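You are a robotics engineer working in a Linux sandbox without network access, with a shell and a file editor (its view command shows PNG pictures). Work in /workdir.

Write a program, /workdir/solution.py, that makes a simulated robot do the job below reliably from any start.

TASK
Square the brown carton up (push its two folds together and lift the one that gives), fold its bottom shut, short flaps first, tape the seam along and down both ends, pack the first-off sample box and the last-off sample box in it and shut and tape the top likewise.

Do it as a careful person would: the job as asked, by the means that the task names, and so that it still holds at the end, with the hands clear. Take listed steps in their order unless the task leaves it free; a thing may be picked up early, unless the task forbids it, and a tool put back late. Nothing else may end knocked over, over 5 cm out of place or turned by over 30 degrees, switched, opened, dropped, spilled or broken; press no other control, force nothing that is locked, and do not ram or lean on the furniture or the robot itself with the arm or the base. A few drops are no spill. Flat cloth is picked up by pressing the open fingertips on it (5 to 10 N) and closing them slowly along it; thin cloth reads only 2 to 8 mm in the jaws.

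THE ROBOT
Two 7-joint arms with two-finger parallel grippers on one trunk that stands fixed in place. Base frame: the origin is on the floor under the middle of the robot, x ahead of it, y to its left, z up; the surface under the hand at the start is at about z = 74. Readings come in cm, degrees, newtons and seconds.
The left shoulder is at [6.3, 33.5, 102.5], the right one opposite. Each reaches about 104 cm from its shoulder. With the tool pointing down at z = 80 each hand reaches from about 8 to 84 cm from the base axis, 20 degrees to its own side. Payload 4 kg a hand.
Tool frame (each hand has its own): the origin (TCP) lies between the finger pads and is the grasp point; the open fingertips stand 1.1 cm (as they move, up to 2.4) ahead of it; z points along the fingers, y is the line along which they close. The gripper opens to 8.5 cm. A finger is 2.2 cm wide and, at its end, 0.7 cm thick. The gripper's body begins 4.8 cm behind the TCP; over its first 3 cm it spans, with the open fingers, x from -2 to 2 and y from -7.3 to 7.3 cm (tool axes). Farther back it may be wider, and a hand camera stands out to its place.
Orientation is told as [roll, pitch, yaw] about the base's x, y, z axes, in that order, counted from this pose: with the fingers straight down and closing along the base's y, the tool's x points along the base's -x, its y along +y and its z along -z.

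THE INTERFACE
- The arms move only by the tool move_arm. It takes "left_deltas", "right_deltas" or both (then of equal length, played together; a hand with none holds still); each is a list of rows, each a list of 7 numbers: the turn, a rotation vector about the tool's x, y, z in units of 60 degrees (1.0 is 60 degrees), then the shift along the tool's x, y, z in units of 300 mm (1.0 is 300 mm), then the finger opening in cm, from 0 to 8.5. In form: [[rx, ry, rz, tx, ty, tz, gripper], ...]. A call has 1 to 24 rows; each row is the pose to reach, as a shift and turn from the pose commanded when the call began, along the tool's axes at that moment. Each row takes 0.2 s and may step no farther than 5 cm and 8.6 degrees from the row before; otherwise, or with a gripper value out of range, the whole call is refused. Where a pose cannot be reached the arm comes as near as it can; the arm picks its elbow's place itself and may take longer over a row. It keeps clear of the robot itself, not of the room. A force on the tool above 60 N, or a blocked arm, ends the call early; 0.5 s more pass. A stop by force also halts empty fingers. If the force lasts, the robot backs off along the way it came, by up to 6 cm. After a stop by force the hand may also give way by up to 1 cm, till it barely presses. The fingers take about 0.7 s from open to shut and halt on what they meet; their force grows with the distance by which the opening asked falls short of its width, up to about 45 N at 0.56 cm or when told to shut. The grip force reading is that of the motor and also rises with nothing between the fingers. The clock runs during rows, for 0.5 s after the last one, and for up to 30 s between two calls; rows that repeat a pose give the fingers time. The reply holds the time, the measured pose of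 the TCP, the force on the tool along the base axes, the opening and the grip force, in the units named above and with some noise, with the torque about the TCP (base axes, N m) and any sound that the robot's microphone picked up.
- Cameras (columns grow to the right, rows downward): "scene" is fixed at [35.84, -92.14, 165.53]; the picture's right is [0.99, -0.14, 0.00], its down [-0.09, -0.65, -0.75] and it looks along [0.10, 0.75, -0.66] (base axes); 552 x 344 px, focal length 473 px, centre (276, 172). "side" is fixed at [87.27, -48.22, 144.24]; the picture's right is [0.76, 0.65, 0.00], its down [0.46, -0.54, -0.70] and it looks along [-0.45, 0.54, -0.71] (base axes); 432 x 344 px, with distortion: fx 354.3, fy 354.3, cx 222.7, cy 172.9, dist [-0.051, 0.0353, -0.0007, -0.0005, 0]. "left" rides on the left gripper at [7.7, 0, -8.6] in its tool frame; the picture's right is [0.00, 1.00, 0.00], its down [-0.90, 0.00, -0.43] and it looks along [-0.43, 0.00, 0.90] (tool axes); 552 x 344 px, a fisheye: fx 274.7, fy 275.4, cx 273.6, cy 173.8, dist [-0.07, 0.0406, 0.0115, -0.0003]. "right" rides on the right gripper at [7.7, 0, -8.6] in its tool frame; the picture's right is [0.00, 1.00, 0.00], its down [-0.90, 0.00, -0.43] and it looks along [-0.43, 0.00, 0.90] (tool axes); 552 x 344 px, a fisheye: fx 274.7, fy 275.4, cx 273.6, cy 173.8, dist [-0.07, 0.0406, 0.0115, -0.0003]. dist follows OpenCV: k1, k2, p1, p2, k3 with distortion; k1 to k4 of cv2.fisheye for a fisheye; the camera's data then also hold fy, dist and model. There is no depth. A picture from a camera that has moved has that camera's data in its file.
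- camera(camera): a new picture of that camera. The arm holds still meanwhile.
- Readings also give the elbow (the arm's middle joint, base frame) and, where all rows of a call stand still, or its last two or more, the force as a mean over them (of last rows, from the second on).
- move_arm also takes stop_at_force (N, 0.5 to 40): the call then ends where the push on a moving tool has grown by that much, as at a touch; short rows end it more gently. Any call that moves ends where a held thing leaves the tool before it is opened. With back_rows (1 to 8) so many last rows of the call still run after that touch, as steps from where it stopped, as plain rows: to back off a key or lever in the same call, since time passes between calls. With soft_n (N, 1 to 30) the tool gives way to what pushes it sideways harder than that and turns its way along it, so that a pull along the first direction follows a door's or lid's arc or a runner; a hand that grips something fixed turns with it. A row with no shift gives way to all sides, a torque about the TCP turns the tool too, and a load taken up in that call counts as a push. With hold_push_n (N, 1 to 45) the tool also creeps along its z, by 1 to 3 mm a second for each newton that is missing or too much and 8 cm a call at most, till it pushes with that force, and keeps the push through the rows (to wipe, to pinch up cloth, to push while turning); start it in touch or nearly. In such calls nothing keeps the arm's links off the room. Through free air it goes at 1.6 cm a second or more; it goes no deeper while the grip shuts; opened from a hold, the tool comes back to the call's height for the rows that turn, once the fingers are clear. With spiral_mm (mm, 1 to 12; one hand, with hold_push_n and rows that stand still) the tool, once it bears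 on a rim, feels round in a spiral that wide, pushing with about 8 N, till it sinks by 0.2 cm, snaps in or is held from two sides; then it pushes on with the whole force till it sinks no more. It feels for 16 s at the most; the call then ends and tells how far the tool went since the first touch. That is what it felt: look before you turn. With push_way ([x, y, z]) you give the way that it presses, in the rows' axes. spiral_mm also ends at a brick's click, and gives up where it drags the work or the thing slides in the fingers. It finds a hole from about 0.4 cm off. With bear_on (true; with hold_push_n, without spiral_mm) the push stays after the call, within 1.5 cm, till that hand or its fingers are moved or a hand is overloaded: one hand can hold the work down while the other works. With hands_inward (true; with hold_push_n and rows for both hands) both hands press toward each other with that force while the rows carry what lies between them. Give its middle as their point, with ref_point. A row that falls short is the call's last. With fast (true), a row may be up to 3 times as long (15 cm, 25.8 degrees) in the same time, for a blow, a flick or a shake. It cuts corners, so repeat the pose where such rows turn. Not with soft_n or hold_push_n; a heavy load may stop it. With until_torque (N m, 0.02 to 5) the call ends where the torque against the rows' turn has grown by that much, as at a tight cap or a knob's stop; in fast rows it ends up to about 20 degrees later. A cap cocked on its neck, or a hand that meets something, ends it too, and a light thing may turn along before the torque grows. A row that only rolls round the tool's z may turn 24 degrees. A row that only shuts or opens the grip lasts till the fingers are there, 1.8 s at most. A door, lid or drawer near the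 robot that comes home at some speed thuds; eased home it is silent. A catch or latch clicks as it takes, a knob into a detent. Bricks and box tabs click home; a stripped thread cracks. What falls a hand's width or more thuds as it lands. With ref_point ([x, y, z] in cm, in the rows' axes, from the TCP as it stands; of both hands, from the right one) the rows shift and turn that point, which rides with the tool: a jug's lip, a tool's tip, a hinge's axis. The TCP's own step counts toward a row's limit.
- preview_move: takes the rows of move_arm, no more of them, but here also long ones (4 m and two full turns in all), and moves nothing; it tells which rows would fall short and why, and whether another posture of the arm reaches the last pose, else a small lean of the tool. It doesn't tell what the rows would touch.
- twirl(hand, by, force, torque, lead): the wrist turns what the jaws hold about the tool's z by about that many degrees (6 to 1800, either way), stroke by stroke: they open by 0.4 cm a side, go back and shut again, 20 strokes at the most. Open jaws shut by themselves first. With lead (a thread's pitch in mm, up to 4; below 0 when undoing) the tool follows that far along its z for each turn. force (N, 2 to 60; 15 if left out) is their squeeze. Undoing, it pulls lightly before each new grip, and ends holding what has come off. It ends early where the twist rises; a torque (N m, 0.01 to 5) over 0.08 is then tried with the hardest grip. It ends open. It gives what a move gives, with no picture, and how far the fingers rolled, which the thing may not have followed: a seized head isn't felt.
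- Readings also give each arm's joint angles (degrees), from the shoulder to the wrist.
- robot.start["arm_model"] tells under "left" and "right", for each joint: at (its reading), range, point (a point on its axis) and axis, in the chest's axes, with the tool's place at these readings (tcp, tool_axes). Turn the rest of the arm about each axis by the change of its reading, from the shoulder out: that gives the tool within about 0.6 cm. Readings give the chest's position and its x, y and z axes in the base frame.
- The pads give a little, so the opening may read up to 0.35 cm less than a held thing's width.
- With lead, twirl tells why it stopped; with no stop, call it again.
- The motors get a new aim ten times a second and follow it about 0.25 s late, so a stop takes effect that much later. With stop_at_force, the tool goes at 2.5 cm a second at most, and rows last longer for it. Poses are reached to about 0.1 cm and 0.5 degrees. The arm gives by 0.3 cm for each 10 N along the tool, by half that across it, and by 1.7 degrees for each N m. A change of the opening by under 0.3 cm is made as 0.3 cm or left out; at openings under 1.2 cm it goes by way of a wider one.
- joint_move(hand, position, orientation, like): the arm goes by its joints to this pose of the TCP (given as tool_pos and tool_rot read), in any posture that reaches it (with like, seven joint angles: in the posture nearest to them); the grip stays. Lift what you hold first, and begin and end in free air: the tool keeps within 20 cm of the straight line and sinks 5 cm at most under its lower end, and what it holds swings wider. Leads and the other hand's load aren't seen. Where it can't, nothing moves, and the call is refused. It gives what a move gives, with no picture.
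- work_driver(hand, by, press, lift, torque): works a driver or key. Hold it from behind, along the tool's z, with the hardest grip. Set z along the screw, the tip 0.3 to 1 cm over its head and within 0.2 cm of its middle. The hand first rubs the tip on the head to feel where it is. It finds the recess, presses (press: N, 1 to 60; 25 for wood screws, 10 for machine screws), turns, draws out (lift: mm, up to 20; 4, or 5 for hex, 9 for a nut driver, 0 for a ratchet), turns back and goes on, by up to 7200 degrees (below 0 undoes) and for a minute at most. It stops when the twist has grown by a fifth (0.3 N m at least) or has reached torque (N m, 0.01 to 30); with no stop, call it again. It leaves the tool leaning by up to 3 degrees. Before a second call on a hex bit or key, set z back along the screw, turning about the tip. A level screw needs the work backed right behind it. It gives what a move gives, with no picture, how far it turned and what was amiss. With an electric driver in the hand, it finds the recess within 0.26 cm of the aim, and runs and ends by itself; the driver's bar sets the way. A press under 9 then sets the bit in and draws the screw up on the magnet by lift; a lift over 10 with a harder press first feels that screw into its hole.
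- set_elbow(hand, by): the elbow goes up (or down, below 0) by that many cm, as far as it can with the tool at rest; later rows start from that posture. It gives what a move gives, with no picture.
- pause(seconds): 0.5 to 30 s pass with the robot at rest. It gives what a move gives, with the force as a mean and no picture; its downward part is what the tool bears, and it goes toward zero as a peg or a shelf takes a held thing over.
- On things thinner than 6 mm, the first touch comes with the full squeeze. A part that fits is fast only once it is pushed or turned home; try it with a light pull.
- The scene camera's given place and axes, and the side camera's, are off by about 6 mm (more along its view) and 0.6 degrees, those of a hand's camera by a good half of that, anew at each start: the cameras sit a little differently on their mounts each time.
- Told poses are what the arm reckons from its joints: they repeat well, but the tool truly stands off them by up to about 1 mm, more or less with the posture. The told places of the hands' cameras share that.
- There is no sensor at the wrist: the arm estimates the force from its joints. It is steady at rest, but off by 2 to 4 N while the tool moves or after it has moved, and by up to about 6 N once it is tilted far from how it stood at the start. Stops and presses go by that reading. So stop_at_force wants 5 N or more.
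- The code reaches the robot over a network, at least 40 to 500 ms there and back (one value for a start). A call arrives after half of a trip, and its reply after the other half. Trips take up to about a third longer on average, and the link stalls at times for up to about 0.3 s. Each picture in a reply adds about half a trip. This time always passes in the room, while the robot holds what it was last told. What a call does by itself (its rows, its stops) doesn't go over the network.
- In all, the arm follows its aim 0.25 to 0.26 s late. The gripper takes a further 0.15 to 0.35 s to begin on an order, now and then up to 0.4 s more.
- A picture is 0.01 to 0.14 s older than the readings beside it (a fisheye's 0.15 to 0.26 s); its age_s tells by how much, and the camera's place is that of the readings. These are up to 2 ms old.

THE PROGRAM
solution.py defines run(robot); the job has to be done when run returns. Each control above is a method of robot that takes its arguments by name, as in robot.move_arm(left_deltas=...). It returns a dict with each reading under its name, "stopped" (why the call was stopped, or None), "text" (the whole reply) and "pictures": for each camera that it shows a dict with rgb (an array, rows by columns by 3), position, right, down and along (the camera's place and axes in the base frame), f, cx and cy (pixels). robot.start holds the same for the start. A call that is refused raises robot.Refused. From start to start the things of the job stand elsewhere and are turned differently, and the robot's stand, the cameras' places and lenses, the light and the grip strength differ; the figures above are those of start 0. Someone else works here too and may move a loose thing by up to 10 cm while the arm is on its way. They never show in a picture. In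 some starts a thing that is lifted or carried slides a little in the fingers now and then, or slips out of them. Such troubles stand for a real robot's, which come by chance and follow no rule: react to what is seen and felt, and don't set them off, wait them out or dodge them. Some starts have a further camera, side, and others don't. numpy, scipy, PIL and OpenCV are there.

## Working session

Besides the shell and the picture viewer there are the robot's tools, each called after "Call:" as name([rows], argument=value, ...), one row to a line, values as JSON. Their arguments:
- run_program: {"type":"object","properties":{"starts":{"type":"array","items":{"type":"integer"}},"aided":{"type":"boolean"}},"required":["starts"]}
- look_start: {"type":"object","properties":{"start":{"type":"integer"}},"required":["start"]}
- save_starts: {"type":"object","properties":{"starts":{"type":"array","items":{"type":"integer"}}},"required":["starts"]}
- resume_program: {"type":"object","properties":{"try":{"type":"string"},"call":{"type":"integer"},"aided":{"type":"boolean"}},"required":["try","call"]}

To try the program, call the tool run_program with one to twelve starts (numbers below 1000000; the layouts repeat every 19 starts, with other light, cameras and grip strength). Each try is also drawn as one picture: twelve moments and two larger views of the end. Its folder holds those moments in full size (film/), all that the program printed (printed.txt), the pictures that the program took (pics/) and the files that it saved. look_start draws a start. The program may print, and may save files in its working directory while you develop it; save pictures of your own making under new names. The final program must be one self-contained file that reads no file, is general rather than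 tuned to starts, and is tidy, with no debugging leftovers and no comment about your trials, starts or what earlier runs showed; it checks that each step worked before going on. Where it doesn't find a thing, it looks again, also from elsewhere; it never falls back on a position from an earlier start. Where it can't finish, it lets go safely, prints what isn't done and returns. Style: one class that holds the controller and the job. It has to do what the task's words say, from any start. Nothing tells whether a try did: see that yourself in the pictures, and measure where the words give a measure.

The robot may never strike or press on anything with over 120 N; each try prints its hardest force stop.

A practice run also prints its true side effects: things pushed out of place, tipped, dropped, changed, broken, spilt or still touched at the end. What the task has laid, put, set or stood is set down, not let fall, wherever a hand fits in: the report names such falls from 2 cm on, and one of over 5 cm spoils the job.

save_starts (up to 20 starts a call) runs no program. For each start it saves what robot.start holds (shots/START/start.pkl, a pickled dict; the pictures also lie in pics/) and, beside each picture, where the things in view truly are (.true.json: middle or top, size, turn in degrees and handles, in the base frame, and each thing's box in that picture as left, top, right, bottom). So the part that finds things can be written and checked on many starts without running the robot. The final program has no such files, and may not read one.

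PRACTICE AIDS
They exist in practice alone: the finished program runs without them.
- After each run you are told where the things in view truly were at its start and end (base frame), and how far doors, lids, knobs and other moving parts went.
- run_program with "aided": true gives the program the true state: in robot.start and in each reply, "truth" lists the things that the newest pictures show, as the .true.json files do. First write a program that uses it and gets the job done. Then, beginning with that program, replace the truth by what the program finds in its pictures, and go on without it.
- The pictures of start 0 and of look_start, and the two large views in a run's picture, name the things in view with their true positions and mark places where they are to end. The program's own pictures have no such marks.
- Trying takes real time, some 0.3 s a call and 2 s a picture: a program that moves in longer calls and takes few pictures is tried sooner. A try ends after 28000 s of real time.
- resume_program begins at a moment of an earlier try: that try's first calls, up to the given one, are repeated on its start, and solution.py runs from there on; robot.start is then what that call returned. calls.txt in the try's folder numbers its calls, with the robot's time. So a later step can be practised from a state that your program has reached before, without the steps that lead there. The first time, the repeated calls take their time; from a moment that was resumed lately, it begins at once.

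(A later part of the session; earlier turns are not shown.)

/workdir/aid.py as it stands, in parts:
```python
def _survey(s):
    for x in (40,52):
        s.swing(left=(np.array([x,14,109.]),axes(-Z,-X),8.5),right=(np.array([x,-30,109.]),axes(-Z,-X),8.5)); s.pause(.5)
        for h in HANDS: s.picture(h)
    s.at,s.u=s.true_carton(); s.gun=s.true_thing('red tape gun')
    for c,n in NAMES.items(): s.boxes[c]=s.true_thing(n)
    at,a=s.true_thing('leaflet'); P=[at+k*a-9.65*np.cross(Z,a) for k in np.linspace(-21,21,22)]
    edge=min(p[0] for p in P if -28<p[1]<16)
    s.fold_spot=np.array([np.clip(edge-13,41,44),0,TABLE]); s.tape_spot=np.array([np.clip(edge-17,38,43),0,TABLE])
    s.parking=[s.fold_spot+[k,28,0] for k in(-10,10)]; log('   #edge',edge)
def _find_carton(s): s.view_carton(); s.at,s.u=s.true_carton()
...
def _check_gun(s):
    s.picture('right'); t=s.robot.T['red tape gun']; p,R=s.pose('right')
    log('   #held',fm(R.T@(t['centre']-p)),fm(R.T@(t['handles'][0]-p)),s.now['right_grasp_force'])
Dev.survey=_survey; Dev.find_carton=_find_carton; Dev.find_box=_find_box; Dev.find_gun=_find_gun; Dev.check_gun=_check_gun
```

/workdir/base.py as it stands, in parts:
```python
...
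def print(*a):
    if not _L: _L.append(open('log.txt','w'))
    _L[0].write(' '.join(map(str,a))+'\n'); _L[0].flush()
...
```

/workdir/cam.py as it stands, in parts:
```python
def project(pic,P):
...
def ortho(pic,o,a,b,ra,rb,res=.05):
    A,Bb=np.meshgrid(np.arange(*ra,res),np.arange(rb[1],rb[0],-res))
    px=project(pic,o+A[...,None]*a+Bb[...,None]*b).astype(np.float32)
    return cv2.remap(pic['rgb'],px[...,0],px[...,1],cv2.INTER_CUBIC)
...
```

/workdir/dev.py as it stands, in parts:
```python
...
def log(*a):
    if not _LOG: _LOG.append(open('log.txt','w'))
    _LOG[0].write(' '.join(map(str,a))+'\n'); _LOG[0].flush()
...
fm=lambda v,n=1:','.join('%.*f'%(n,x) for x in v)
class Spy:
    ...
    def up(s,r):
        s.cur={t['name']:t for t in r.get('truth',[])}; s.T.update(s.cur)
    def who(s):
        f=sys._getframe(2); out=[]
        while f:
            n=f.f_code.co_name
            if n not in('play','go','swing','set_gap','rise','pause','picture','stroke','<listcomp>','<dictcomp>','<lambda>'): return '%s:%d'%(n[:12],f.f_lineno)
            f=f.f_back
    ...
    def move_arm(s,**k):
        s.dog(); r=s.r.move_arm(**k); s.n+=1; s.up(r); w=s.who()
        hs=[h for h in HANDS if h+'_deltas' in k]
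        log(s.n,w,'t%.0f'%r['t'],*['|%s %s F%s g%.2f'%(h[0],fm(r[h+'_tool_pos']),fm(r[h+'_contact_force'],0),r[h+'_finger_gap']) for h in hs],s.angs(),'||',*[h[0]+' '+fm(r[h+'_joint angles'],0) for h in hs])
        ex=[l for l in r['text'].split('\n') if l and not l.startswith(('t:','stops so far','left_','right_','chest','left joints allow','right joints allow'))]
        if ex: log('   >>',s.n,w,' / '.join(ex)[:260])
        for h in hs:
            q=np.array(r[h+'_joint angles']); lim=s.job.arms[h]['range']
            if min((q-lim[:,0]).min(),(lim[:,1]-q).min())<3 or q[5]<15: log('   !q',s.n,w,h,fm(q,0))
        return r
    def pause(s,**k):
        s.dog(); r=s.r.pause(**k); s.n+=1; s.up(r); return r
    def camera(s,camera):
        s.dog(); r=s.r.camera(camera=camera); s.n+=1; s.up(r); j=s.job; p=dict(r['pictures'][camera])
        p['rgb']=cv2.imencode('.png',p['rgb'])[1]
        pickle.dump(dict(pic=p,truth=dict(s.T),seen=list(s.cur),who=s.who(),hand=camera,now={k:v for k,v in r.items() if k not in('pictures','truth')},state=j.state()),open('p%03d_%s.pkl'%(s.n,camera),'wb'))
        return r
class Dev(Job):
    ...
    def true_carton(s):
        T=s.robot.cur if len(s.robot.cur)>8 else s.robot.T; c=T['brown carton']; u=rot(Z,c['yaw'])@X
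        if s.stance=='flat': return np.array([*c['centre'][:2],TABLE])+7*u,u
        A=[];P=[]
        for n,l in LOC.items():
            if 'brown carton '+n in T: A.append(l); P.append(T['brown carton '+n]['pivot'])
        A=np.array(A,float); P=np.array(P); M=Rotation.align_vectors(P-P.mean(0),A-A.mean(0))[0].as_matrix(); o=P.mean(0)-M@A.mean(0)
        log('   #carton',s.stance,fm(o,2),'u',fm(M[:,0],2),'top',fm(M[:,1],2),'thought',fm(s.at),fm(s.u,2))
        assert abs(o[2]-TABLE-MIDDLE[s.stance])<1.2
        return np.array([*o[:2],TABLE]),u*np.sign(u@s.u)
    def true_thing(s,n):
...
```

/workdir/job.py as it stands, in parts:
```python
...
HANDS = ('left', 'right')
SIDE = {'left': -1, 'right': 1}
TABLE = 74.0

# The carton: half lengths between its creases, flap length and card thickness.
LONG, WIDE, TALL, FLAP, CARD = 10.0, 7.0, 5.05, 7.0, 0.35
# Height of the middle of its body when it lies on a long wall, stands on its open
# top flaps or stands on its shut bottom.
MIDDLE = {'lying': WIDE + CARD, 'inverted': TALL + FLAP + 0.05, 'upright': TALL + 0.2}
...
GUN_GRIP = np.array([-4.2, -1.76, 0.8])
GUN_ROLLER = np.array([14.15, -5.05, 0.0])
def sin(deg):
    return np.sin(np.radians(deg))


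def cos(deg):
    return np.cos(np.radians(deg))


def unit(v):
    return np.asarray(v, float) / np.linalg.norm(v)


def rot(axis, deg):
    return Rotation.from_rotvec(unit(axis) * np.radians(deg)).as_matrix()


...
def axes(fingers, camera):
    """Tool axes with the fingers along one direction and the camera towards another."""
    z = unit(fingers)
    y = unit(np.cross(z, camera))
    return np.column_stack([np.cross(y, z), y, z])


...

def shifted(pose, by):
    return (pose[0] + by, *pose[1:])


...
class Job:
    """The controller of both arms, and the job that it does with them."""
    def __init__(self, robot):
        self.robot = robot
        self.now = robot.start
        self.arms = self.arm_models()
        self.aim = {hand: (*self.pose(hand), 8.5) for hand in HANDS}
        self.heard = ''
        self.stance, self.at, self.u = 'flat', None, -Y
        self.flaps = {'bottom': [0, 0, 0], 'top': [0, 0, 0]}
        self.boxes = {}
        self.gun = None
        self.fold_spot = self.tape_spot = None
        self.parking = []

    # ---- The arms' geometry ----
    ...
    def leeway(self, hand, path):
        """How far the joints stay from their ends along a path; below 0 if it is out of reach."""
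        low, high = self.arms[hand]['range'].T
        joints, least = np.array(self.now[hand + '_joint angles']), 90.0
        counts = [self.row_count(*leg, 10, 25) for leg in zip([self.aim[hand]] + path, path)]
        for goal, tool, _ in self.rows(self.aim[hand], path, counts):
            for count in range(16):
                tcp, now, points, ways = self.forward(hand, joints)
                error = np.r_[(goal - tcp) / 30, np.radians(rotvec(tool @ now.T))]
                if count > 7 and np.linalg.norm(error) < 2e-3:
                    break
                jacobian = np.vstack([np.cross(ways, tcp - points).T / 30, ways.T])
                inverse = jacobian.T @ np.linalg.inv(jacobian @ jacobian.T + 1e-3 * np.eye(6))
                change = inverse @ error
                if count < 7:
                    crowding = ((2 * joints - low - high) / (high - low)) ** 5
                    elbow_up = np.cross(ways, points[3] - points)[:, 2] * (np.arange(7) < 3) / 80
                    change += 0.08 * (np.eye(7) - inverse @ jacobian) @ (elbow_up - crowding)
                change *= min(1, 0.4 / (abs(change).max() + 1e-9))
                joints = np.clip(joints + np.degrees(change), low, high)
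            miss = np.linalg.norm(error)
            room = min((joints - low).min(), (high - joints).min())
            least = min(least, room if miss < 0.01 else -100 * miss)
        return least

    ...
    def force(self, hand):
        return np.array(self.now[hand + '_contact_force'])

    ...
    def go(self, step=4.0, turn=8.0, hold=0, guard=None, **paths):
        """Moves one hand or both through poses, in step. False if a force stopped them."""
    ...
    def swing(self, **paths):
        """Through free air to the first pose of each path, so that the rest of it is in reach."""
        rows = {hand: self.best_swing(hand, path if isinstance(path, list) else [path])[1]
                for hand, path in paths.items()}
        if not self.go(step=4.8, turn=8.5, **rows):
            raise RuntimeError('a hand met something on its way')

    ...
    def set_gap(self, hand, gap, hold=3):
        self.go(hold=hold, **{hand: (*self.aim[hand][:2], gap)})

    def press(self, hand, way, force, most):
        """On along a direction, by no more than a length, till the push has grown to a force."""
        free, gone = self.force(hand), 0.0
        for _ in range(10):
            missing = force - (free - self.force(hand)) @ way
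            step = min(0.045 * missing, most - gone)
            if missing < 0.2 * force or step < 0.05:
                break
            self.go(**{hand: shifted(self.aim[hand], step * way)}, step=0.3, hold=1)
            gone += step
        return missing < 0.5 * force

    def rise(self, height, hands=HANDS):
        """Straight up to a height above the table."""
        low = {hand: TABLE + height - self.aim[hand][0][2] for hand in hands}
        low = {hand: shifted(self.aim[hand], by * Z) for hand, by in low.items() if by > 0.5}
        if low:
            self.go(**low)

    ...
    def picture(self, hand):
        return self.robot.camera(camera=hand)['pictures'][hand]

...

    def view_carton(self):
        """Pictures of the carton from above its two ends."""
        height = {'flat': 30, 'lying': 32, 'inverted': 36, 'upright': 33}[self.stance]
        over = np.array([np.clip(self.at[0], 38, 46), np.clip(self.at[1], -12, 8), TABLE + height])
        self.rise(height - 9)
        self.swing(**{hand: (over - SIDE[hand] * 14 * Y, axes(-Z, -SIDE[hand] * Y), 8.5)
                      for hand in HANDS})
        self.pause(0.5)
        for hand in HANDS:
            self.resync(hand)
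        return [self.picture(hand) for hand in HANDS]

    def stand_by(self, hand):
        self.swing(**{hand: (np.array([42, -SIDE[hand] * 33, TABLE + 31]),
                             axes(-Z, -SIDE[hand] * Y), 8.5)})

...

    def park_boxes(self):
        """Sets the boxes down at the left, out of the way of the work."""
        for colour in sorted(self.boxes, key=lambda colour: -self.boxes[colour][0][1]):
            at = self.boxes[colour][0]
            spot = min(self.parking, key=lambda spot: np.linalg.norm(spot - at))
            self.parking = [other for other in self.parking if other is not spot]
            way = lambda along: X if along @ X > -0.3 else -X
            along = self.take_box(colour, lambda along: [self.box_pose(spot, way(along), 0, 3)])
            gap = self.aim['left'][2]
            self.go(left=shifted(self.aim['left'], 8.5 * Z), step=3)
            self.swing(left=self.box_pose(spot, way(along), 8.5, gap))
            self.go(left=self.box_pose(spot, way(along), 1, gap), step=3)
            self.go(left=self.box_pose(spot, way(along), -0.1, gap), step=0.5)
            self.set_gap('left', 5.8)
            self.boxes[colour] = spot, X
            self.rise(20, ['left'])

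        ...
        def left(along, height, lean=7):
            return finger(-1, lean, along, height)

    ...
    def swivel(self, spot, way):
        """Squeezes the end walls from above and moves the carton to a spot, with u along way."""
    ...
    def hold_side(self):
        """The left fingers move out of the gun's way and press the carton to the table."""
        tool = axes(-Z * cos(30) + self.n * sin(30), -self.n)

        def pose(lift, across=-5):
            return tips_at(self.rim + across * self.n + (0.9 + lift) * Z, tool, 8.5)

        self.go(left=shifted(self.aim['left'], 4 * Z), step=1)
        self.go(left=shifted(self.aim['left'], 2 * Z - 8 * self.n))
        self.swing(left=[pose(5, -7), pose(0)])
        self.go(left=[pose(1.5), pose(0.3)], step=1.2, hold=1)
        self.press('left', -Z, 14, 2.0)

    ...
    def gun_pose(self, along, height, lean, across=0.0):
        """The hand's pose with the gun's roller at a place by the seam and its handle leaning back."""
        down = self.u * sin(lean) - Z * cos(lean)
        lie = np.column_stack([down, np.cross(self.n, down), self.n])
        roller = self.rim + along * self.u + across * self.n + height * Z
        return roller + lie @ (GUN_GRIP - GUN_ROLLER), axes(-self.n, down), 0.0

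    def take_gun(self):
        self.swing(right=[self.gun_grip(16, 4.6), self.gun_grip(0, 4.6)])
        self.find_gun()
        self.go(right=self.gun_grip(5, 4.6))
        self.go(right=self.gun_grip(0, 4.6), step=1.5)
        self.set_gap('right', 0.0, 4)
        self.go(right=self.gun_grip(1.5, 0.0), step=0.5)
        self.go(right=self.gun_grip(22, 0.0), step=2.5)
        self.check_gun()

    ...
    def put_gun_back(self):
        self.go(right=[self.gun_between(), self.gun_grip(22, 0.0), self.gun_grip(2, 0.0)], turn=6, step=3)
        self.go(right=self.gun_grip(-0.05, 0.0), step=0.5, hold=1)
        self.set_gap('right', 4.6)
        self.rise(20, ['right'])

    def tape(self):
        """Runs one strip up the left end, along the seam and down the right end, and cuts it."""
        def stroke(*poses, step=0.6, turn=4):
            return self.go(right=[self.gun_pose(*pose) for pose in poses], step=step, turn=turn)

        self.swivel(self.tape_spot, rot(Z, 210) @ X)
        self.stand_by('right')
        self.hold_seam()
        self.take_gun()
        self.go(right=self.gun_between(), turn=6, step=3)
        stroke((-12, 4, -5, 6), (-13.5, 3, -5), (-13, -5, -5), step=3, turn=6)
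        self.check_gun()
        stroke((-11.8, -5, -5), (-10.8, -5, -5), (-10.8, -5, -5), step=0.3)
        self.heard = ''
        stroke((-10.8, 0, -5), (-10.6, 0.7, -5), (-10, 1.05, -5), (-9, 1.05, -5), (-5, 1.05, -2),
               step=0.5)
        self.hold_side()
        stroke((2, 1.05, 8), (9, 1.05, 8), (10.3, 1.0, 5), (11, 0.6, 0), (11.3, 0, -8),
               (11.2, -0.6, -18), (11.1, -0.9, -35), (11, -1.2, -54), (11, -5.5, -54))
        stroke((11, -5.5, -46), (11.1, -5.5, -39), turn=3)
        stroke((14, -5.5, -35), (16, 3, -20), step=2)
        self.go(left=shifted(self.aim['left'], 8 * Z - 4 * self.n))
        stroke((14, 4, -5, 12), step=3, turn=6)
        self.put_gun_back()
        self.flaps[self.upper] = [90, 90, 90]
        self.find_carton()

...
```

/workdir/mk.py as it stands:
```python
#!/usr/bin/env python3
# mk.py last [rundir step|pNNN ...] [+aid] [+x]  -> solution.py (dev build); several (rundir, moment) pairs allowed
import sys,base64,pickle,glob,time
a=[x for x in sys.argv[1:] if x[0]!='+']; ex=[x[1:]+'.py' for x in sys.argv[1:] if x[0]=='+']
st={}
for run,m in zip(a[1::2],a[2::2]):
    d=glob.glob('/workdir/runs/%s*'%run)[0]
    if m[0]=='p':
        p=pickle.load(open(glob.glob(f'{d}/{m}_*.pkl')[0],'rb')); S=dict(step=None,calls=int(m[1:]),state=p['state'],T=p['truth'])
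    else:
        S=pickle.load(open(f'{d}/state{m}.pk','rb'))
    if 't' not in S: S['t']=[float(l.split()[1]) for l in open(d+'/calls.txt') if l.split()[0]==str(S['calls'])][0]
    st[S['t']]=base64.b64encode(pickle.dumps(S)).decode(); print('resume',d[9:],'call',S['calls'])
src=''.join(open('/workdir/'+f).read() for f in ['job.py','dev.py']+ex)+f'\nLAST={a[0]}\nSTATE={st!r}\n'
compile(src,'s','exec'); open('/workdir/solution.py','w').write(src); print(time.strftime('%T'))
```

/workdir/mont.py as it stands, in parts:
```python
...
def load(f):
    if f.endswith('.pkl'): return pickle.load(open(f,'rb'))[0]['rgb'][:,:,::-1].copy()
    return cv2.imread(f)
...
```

View /workdir/v/m.png

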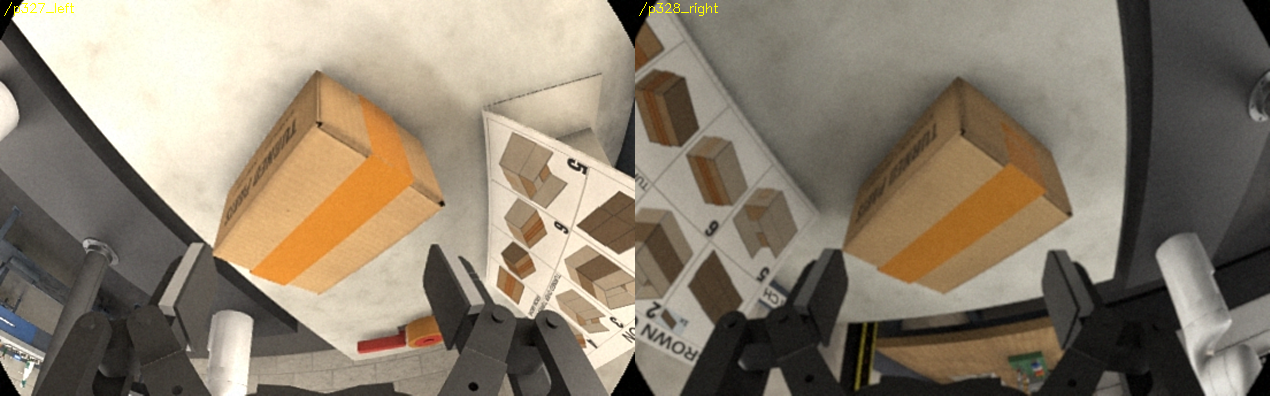

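```bash
cd /workdir && sed -i '1i import numpy as np, cv2' cam.py && cat > legs.py <<'E'
import pickle,cv2,numpy as np,glob,sys
from cam import *
out=[]
for f in sys.argv[1:]:
    d=pickle.load(open(f,'rb')); p=d['pic']; im=cv2.imdecode(p['rgb'],1)[...,::-1]; st=d['state']; u=st['u']; n=np.cross([0,0,1],u)
    rim=st['at']+np.array([0,0,{'inverted':17.15,'upright':10.3}[st['stance']]]); sg=np.sign((p['position']-rim)@u)
    a,z=np.meshgrid(np.arange(-8,8,.05),np.arange(1.5,-11.5,-.05))
    P=rim+sg*10.2*u+a[...,None]*n+z[...,None]*np.array([0,0,1.])
    uv=project(p,P.reshape(-1,3)).reshape(*a.shape,2).astype(np.float32)
    r=cv2.remap(np.ascontiguousarray(im),uv[...,0],uv[...,1],cv2.INTER_CUBIC)
    for k in range(0,11): cv2.line(r,(0,30+20*k),(14 if k%5 else 40,30+20*k),(255,0,0),1)
    out.append(r)
while len(out)%4: out.append(out[0]*0)
cv2.imwrite('v/m.png',np.vstack([np.hstack(out[i:i+4]) for i in range(0,len(out),4)]))
E
python3 legs.py runs/029_start13/p*.pkl runs/030_start13/p*.pkl && python3 - <<'E'
import cv2,numpy as np,pickle
a=cv2.imread('/workdir/v/m.png')
d=pickle.load(open('/workdir/runs/027_start13/p008_right.pkl','rb'))
from cam import *
p=dict(d['pic']); p['rgb']=cv2.imdecode(p['rgb'],1)[...,::-1].copy()
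d=pickle.load(open('/workdir/runs/027_start13/p314_right.pkl','rb')); q=dict(d['pic']); q['rgb']=cv2.imdecode(q['rgb'],1)[...,::-1].copy()
c=np.array([73.1,-20.2,87.3]); up=np.array([np.cos(np.radians(63)),0,np.sin(np.radians(63))])
L=np.hstack([ortho(x,c,np.array([0,-1.,0]),up,(-21,21),(-15,15),res=42/640)[:,:640] for x in (p,q)])
cv2.imwrite('/workdir/v/m.png',np.vstack([a,L]))
E
```

```text
(no output)
```

View /workdir/v/m.png

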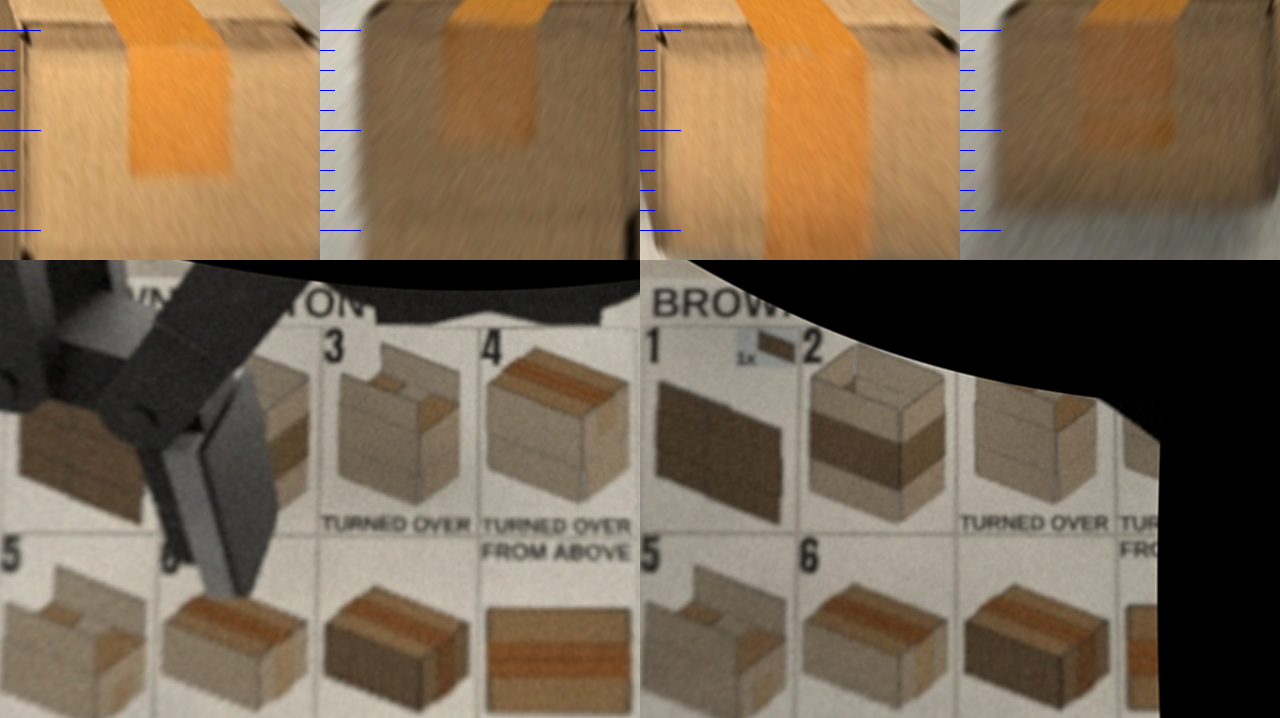

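```bash
cd /workdir
python3 - <<'E'
s=open('job.py').read()
def rep(a,b,new):
    global s
    i=s.index(a); j=s.index(b,i); s=s[:i]+new+s[j:]
s=s.replace("        low, high = self.arms[hand]['range'].T\n","        low, high = np.clip(self.arms[hand]['range'].T, -NATURAL, NATURAL)\n")
s=s.replace("TABLE = 74.0\n","TABLE = 74.0\nCAMERA = np.array([7.7, 0, -8.6])\n# Joint angles beyond these would turn the wrist inside out.\nNATURAL = np.array([180, 180, 180, 180, 125, 180, 180])\n")
s=s.replace("def shifted(pose, by):",'''def looking(eye, target):
    """The pose of a hand whose camera is at one place and looks at another."""
    sight = unit(target - eye)
    fingers = rot(np.cross(Z, sight), 25.5) @ sight
    tool = axes(fingers, fingers - sight)
    return eye - tool @ CAMERA, tool, 8.5


def shifted(pose, by):''')
rep("    def press(self","    def rise(self",'''    def press(self, hand, way, force, load, give, most):
        """Moves along a direction, by no more than a length, till load() reads a force.

        give is how far the hand goes for each newton. False if it finds nothing to press on.
        """
        gone = 0.0
        for _ in range(12):
            missing = force - load()
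            step = np.clip(gone + give * missing, -most, most) - gone
            if abs(missing) < 0.2 * force or abs(step) < 0.05:
                break
            self.go(**{hand: shifted(self.aim[hand], step * way)}, step=0.3, hold=1)
            gone += step
        return load() > 0.5 * force

''')
rep("    def view_carton(self)","    def stand_by",'''    def view_carton(self):
        """Pictures of the carton from above its two ends."""
        target = np.array([*self.at[:2], TABLE + MIDDLE.get(self.stance, 6)])
        over = np.array([np.clip(target[0], 39, 46), np.clip(target[1], -14, 8), target[2] + 33])
        self.rise(over[2] - TABLE - 17)
        self.swing(**{hand: looking(over - SIDE[hand] * 22 * rot(Z, 78) @ X, target)
                      for hand in HANDS})
        self.pause(0.5)
        return [self.picture(hand) for hand in HANDS]

''')
rep("    def park_boxes(self)","            way = lambda",'''    def park_boxes(self):
        """Sets boxes that stand in the way of the work down at the left."""
        for colour in sorted(self.boxes, key=lambda colour: -self.boxes[colour][0][1]):
            at = self.boxes[colour][0]
            if at[1] > 26.5:
                continue
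            spots = [np.array([x, 28.5, TABLE]) for x in range(36, 59)]
            spot = min((spot for spot in spots if all(
                np.linalg.norm(spot - other[0]) > 10 for name, other in self.boxes.items()
                if name != colour)), key=lambda spot: abs(spot[0] - np.clip(at[0], 40, 52)))
''')
s=s.replace("        self.parking = []\n","        self.roller = GUN_ROLLER - GUN_GRIP\n")
s=s.replace("""        self.press('left', -Z, 14, 2.0)""","""        free = self.force('left')
        self.press('left', -Z, 14, lambda: (self.force('left') - free)[2], 0.04, 2.0)""")
s=s.replace("roller + lie @ (GUN_GRIP - GUN_ROLLER), axes","roller - lie @ self.roller, axes")
s=s.replace("        self.set_gap('right', 0.0, 4)\n","        self.set_gap('right', 0.0, 4)\n        self.roller = GUN_ROLLER - GUN_GRIP\n        self.check_gun()\n")
rep("        stroke((-12, 4, -5, 6)","        self.go(left=shifted(self.aim['left'], 8 * Z - 4",'''        stroke((-12, 4, -5, 6), (-13.5, 3, -5), (-13, -4, -5), step=3, turn=6)
        self.check_gun()
        weight, slack = self.force('right')[2], twist()
        self.heard = ''
        stroke((-11.6, -4, -5), step=0.4)
        bear((-10.8, -4, -5), self.u, 4.2, lambda: (twist() - slack) / 0.18, 0.14)
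        stroke((-10.8, 0, -5), (-10.6, 0.7, -5), (-10, 1.05, -5), (-8, 1.05, -5), step=0.5)
        bear((-8, 1.05, -5), -Z, 7, lambda: self.force('right')[2] - weight, 0.04)
        stroke((-5, 1.05, -2))
        self.hold_side()
        stroke((2, 1.05, 8), (9, 1.05, 8), (10.2, 1, 5), (10.8, 0.5, 0), (11, 0, -8),
               (10.9, -0.6, -18), (10.8, -0.9, -35), (10.6, -1.2, -54), (10.6, -1.2, -54))
        if slack - twist() < 0.4:
            bear((10.6, -1.2, -54), -self.u, 5, lambda: (slack - twist()) / 0.11, 0.1)
        stroke((10.6, -4.2, -54))
        stroke((10.7, -4.2, -48), (10.9, -4.2, -39), turn=3)
        stroke((14, -4.2, -35), (16, 3, -20), step=2)
''')
s=s.replace('''        self.swivel(self.tape_spot, rot(Z, 210) @ X)
''','''        def twist():
            return np.array(self.now['right_moment']) @ self.n

        def bear(pose, way, force, load, give):
            """Presses the roller on; where it then is tells how the gun sits in the hand."""
            self.press('right', way, force, load, give, 1.8)
            point, tool, _ = self.gun_pose(*pose)
            self.roller = self.roller + (point - self.aim['right'][0]) @ tool * [1, -1, -1]

        self.swivel(self.tape_spot, rot(Z, 210) @ X)
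''')
open('job.py','w').write(s)
d=open('dev.py').read()
d=d.replace("s.cur={t['name']:t for t in r.get('truth',[])}; s.T.update(s.cur)","""s.cur={t['name']:t for t in r.get('truth',[])}
        for n in('red tape gun','first-off sample box','last-off sample box','leaflet'):
            if n in s.cur and n in s.T:
                a,b=s.T[n],s.cur[n]; d=np.linalg.norm(np.subtract(a['centre'],b['centre']))
                if (d>.4 or abs(a['tilt']-b['tilt'])>3) and (b['centre'][2]<78 or n=='leaflet') and (a['centre'][2]<78 or b['tilt']>3 or n=='leaflet'): log('   @@',s.n,n,a['centre'],a['yaw'],'->',b['centre'],b['yaw'],b['tilt'])
        s.T.update(s.cur)""")
d=d.replace("T=s.robot.cur if len(s.robot.cur)>8 else s.robot.T; c=T['brown carton']; u=rot(Z,c['yaw'])@X\n        if s.stance=='flat': return np.array([*c['centre'][:2],TABLE])+7*u,u",
"T=s.robot.cur if len(s.robot.cur)>8 else s.robot.T\n        if s.stance=='flat':\n            c=s.robot.T['brown carton']; u=rot(Z,c['yaw'])@X; log('   #flat',c['centre'],c['yaw']); return np.array([*c['centre'][:2],TABLE])+7*u,u")
d=d.replace("return np.array([*o[:2],TABLE]),u*np.sign(u@s.u)","u=unit(M[:,0]*[1,1,0]); return np.array([*o[:2],TABLE]),u*np.sign(u@s.u)")
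d=d.replace("g%.2f'%(h[0],fm(r[h+'_tool_pos']),fm(r[h+'_contact_force'],0),r[h+'_finger_gap'])","g%.2f M%.2f'%(h[0],fm(r[h+'_tool_pos']),fm(r[h+'_contact_force'],0),r[h+'_finger_gap'],np.array(r[h+'_moment'])@s.job.n)")
d=d.replace("or q[5]<15:","or abs(q[4])>120:")
d=d.replace("now={k:v for k,v in r.items() if k not in('pictures','truth')}","now={k:v for k,v in j.now.items() if k not in('pictures','truth')}")
open('dev.py','w').write(d)
a=open('aid.py').read()
a=a.replace("""    for x in (40,52):
        s.swing(left=(np.array([x,14,109.]),axes(-Z,-X),8.5),right=(np.array([x,-30,109.]),axes(-Z,-X),8.5)); s.pause(.5)""","""    s.rise(33)
    for l,r in ((30,-30),(6,-56)):
        s.swing(left=(np.array([45,l,109.]),axes(-Z,Y),8.5),right=(np.array([45,r,109.]),axes(-Z,-Y),8.5)); s.pause(.5)""")
a=a.replace("    s.parking=[s.fold_spot+[k,28,0] for k in(-10,10)]; log","    log")
a=a.replace("log('   #held',fm(R.T@(t['centre']-p)),fm(R.T@(t['handles'][0]-p)),s.now['right_grasp_force'])","log('   #held',fm(R.T@(t['centre']-p)),fm(R.T@(t['handles'][0]-p)),s.now['right_grasp_force'],fm(s.roller,2))\n    assert np.linalg.norm(R.T@(t['centre']-p)-[4.2,-1.7,.8])<2.5")
a+="""
def _put(s): log('   #roller',fm(s.roller,2),s.heard.replace('heard:','')); Job.put_gun_back(s)
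Dev.put_gun_back=_put
"""
open('aid.py','w').write(a)
E
sed -n '/def place_flat/,/def square/p' job.py; sed -n '/def pack/,/def place_flat/p' job.py | tail -14; python3 - <<'E'
exec(open('/workdir/job.py').read())
n=np.array([0.5,-0.87,0]);u=np.cross(n,Z); down=-Z
lie=np.column_stack([down,np.cross(n,down),n]); print(np.round(lie.T@axes(-n,down),2))
E
./mk.py 13 +aid
```

```text
    def place_flat(self):
        """Presses on the flat carton with both hands and slides it to the work spot."""
        goal = self.fold_spot - 3 * Y
        for _ in range(4):
            self.find_carton()
            at, u, twist = self.at, self.u, heading(self.u, -Y)
            if np.linalg.norm(goal - at) < 2 and abs(twist) < 5:
                return

            def pose(hand, part, height):
                way = SIDE[hand] * rot(Z, twist * part ** 1.5) @ u
                point = at + (goal - at) * part + 12 * way + height * Z
                return tips_at(point, axes(-Z, way), 8.0)

            paths = {hand: self.either_way(hand, [pose(hand, 0, 12), pose(hand, 0, 2.5)] + [
                pose(hand, part, 0.45) for part in np.linspace(0, 1, 9)] + [pose(hand, 1, 4)])
                for hand in HANDS}
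            self.swing(**paths)
            self.go(**{hand: path[1] for hand, path in paths.items()})
            self.go(**{hand: path[2] for hand, path in paths.items()}, step=0.6, hold=1)
            self.go(**{hand: path[3:] for hand, path in paths.items()}, step=1.5, turn=4)
            self.at, self.u = goal, -Y
        raise RuntimeError('the flat carton does not slide to the work spot')

    def square(self):
        self.stand_by('right')
        self.take_box(colour, lambda along: [])
        gap = self.aim['left'][2]
        self.go(left=shifted(self.aim['left'], 20 * Z), step=3)
        self.swing(left=[self.box_pose(spot, way, 19.3, gap), self.box_pose(spot, way, 0, gap)])
        self.go(left=self.box_pose(spot, way, 1.2, gap), step=2)
        self.go(left=self.box_pose(spot, way, -0.25, gap), step=0.4)
        self.set_gap('left', 4.8)
        self.go(left=self.box_pose(spot, way, 19, 4.8), step=3)
        self.find_carton()

    # ---- Squaring the carton up ----

    def place_flat(self):
[[ 1.  0.  0.]
 [ 0. -1.  0.]
 [ 0. -0. -1.]]
15:53:41
```

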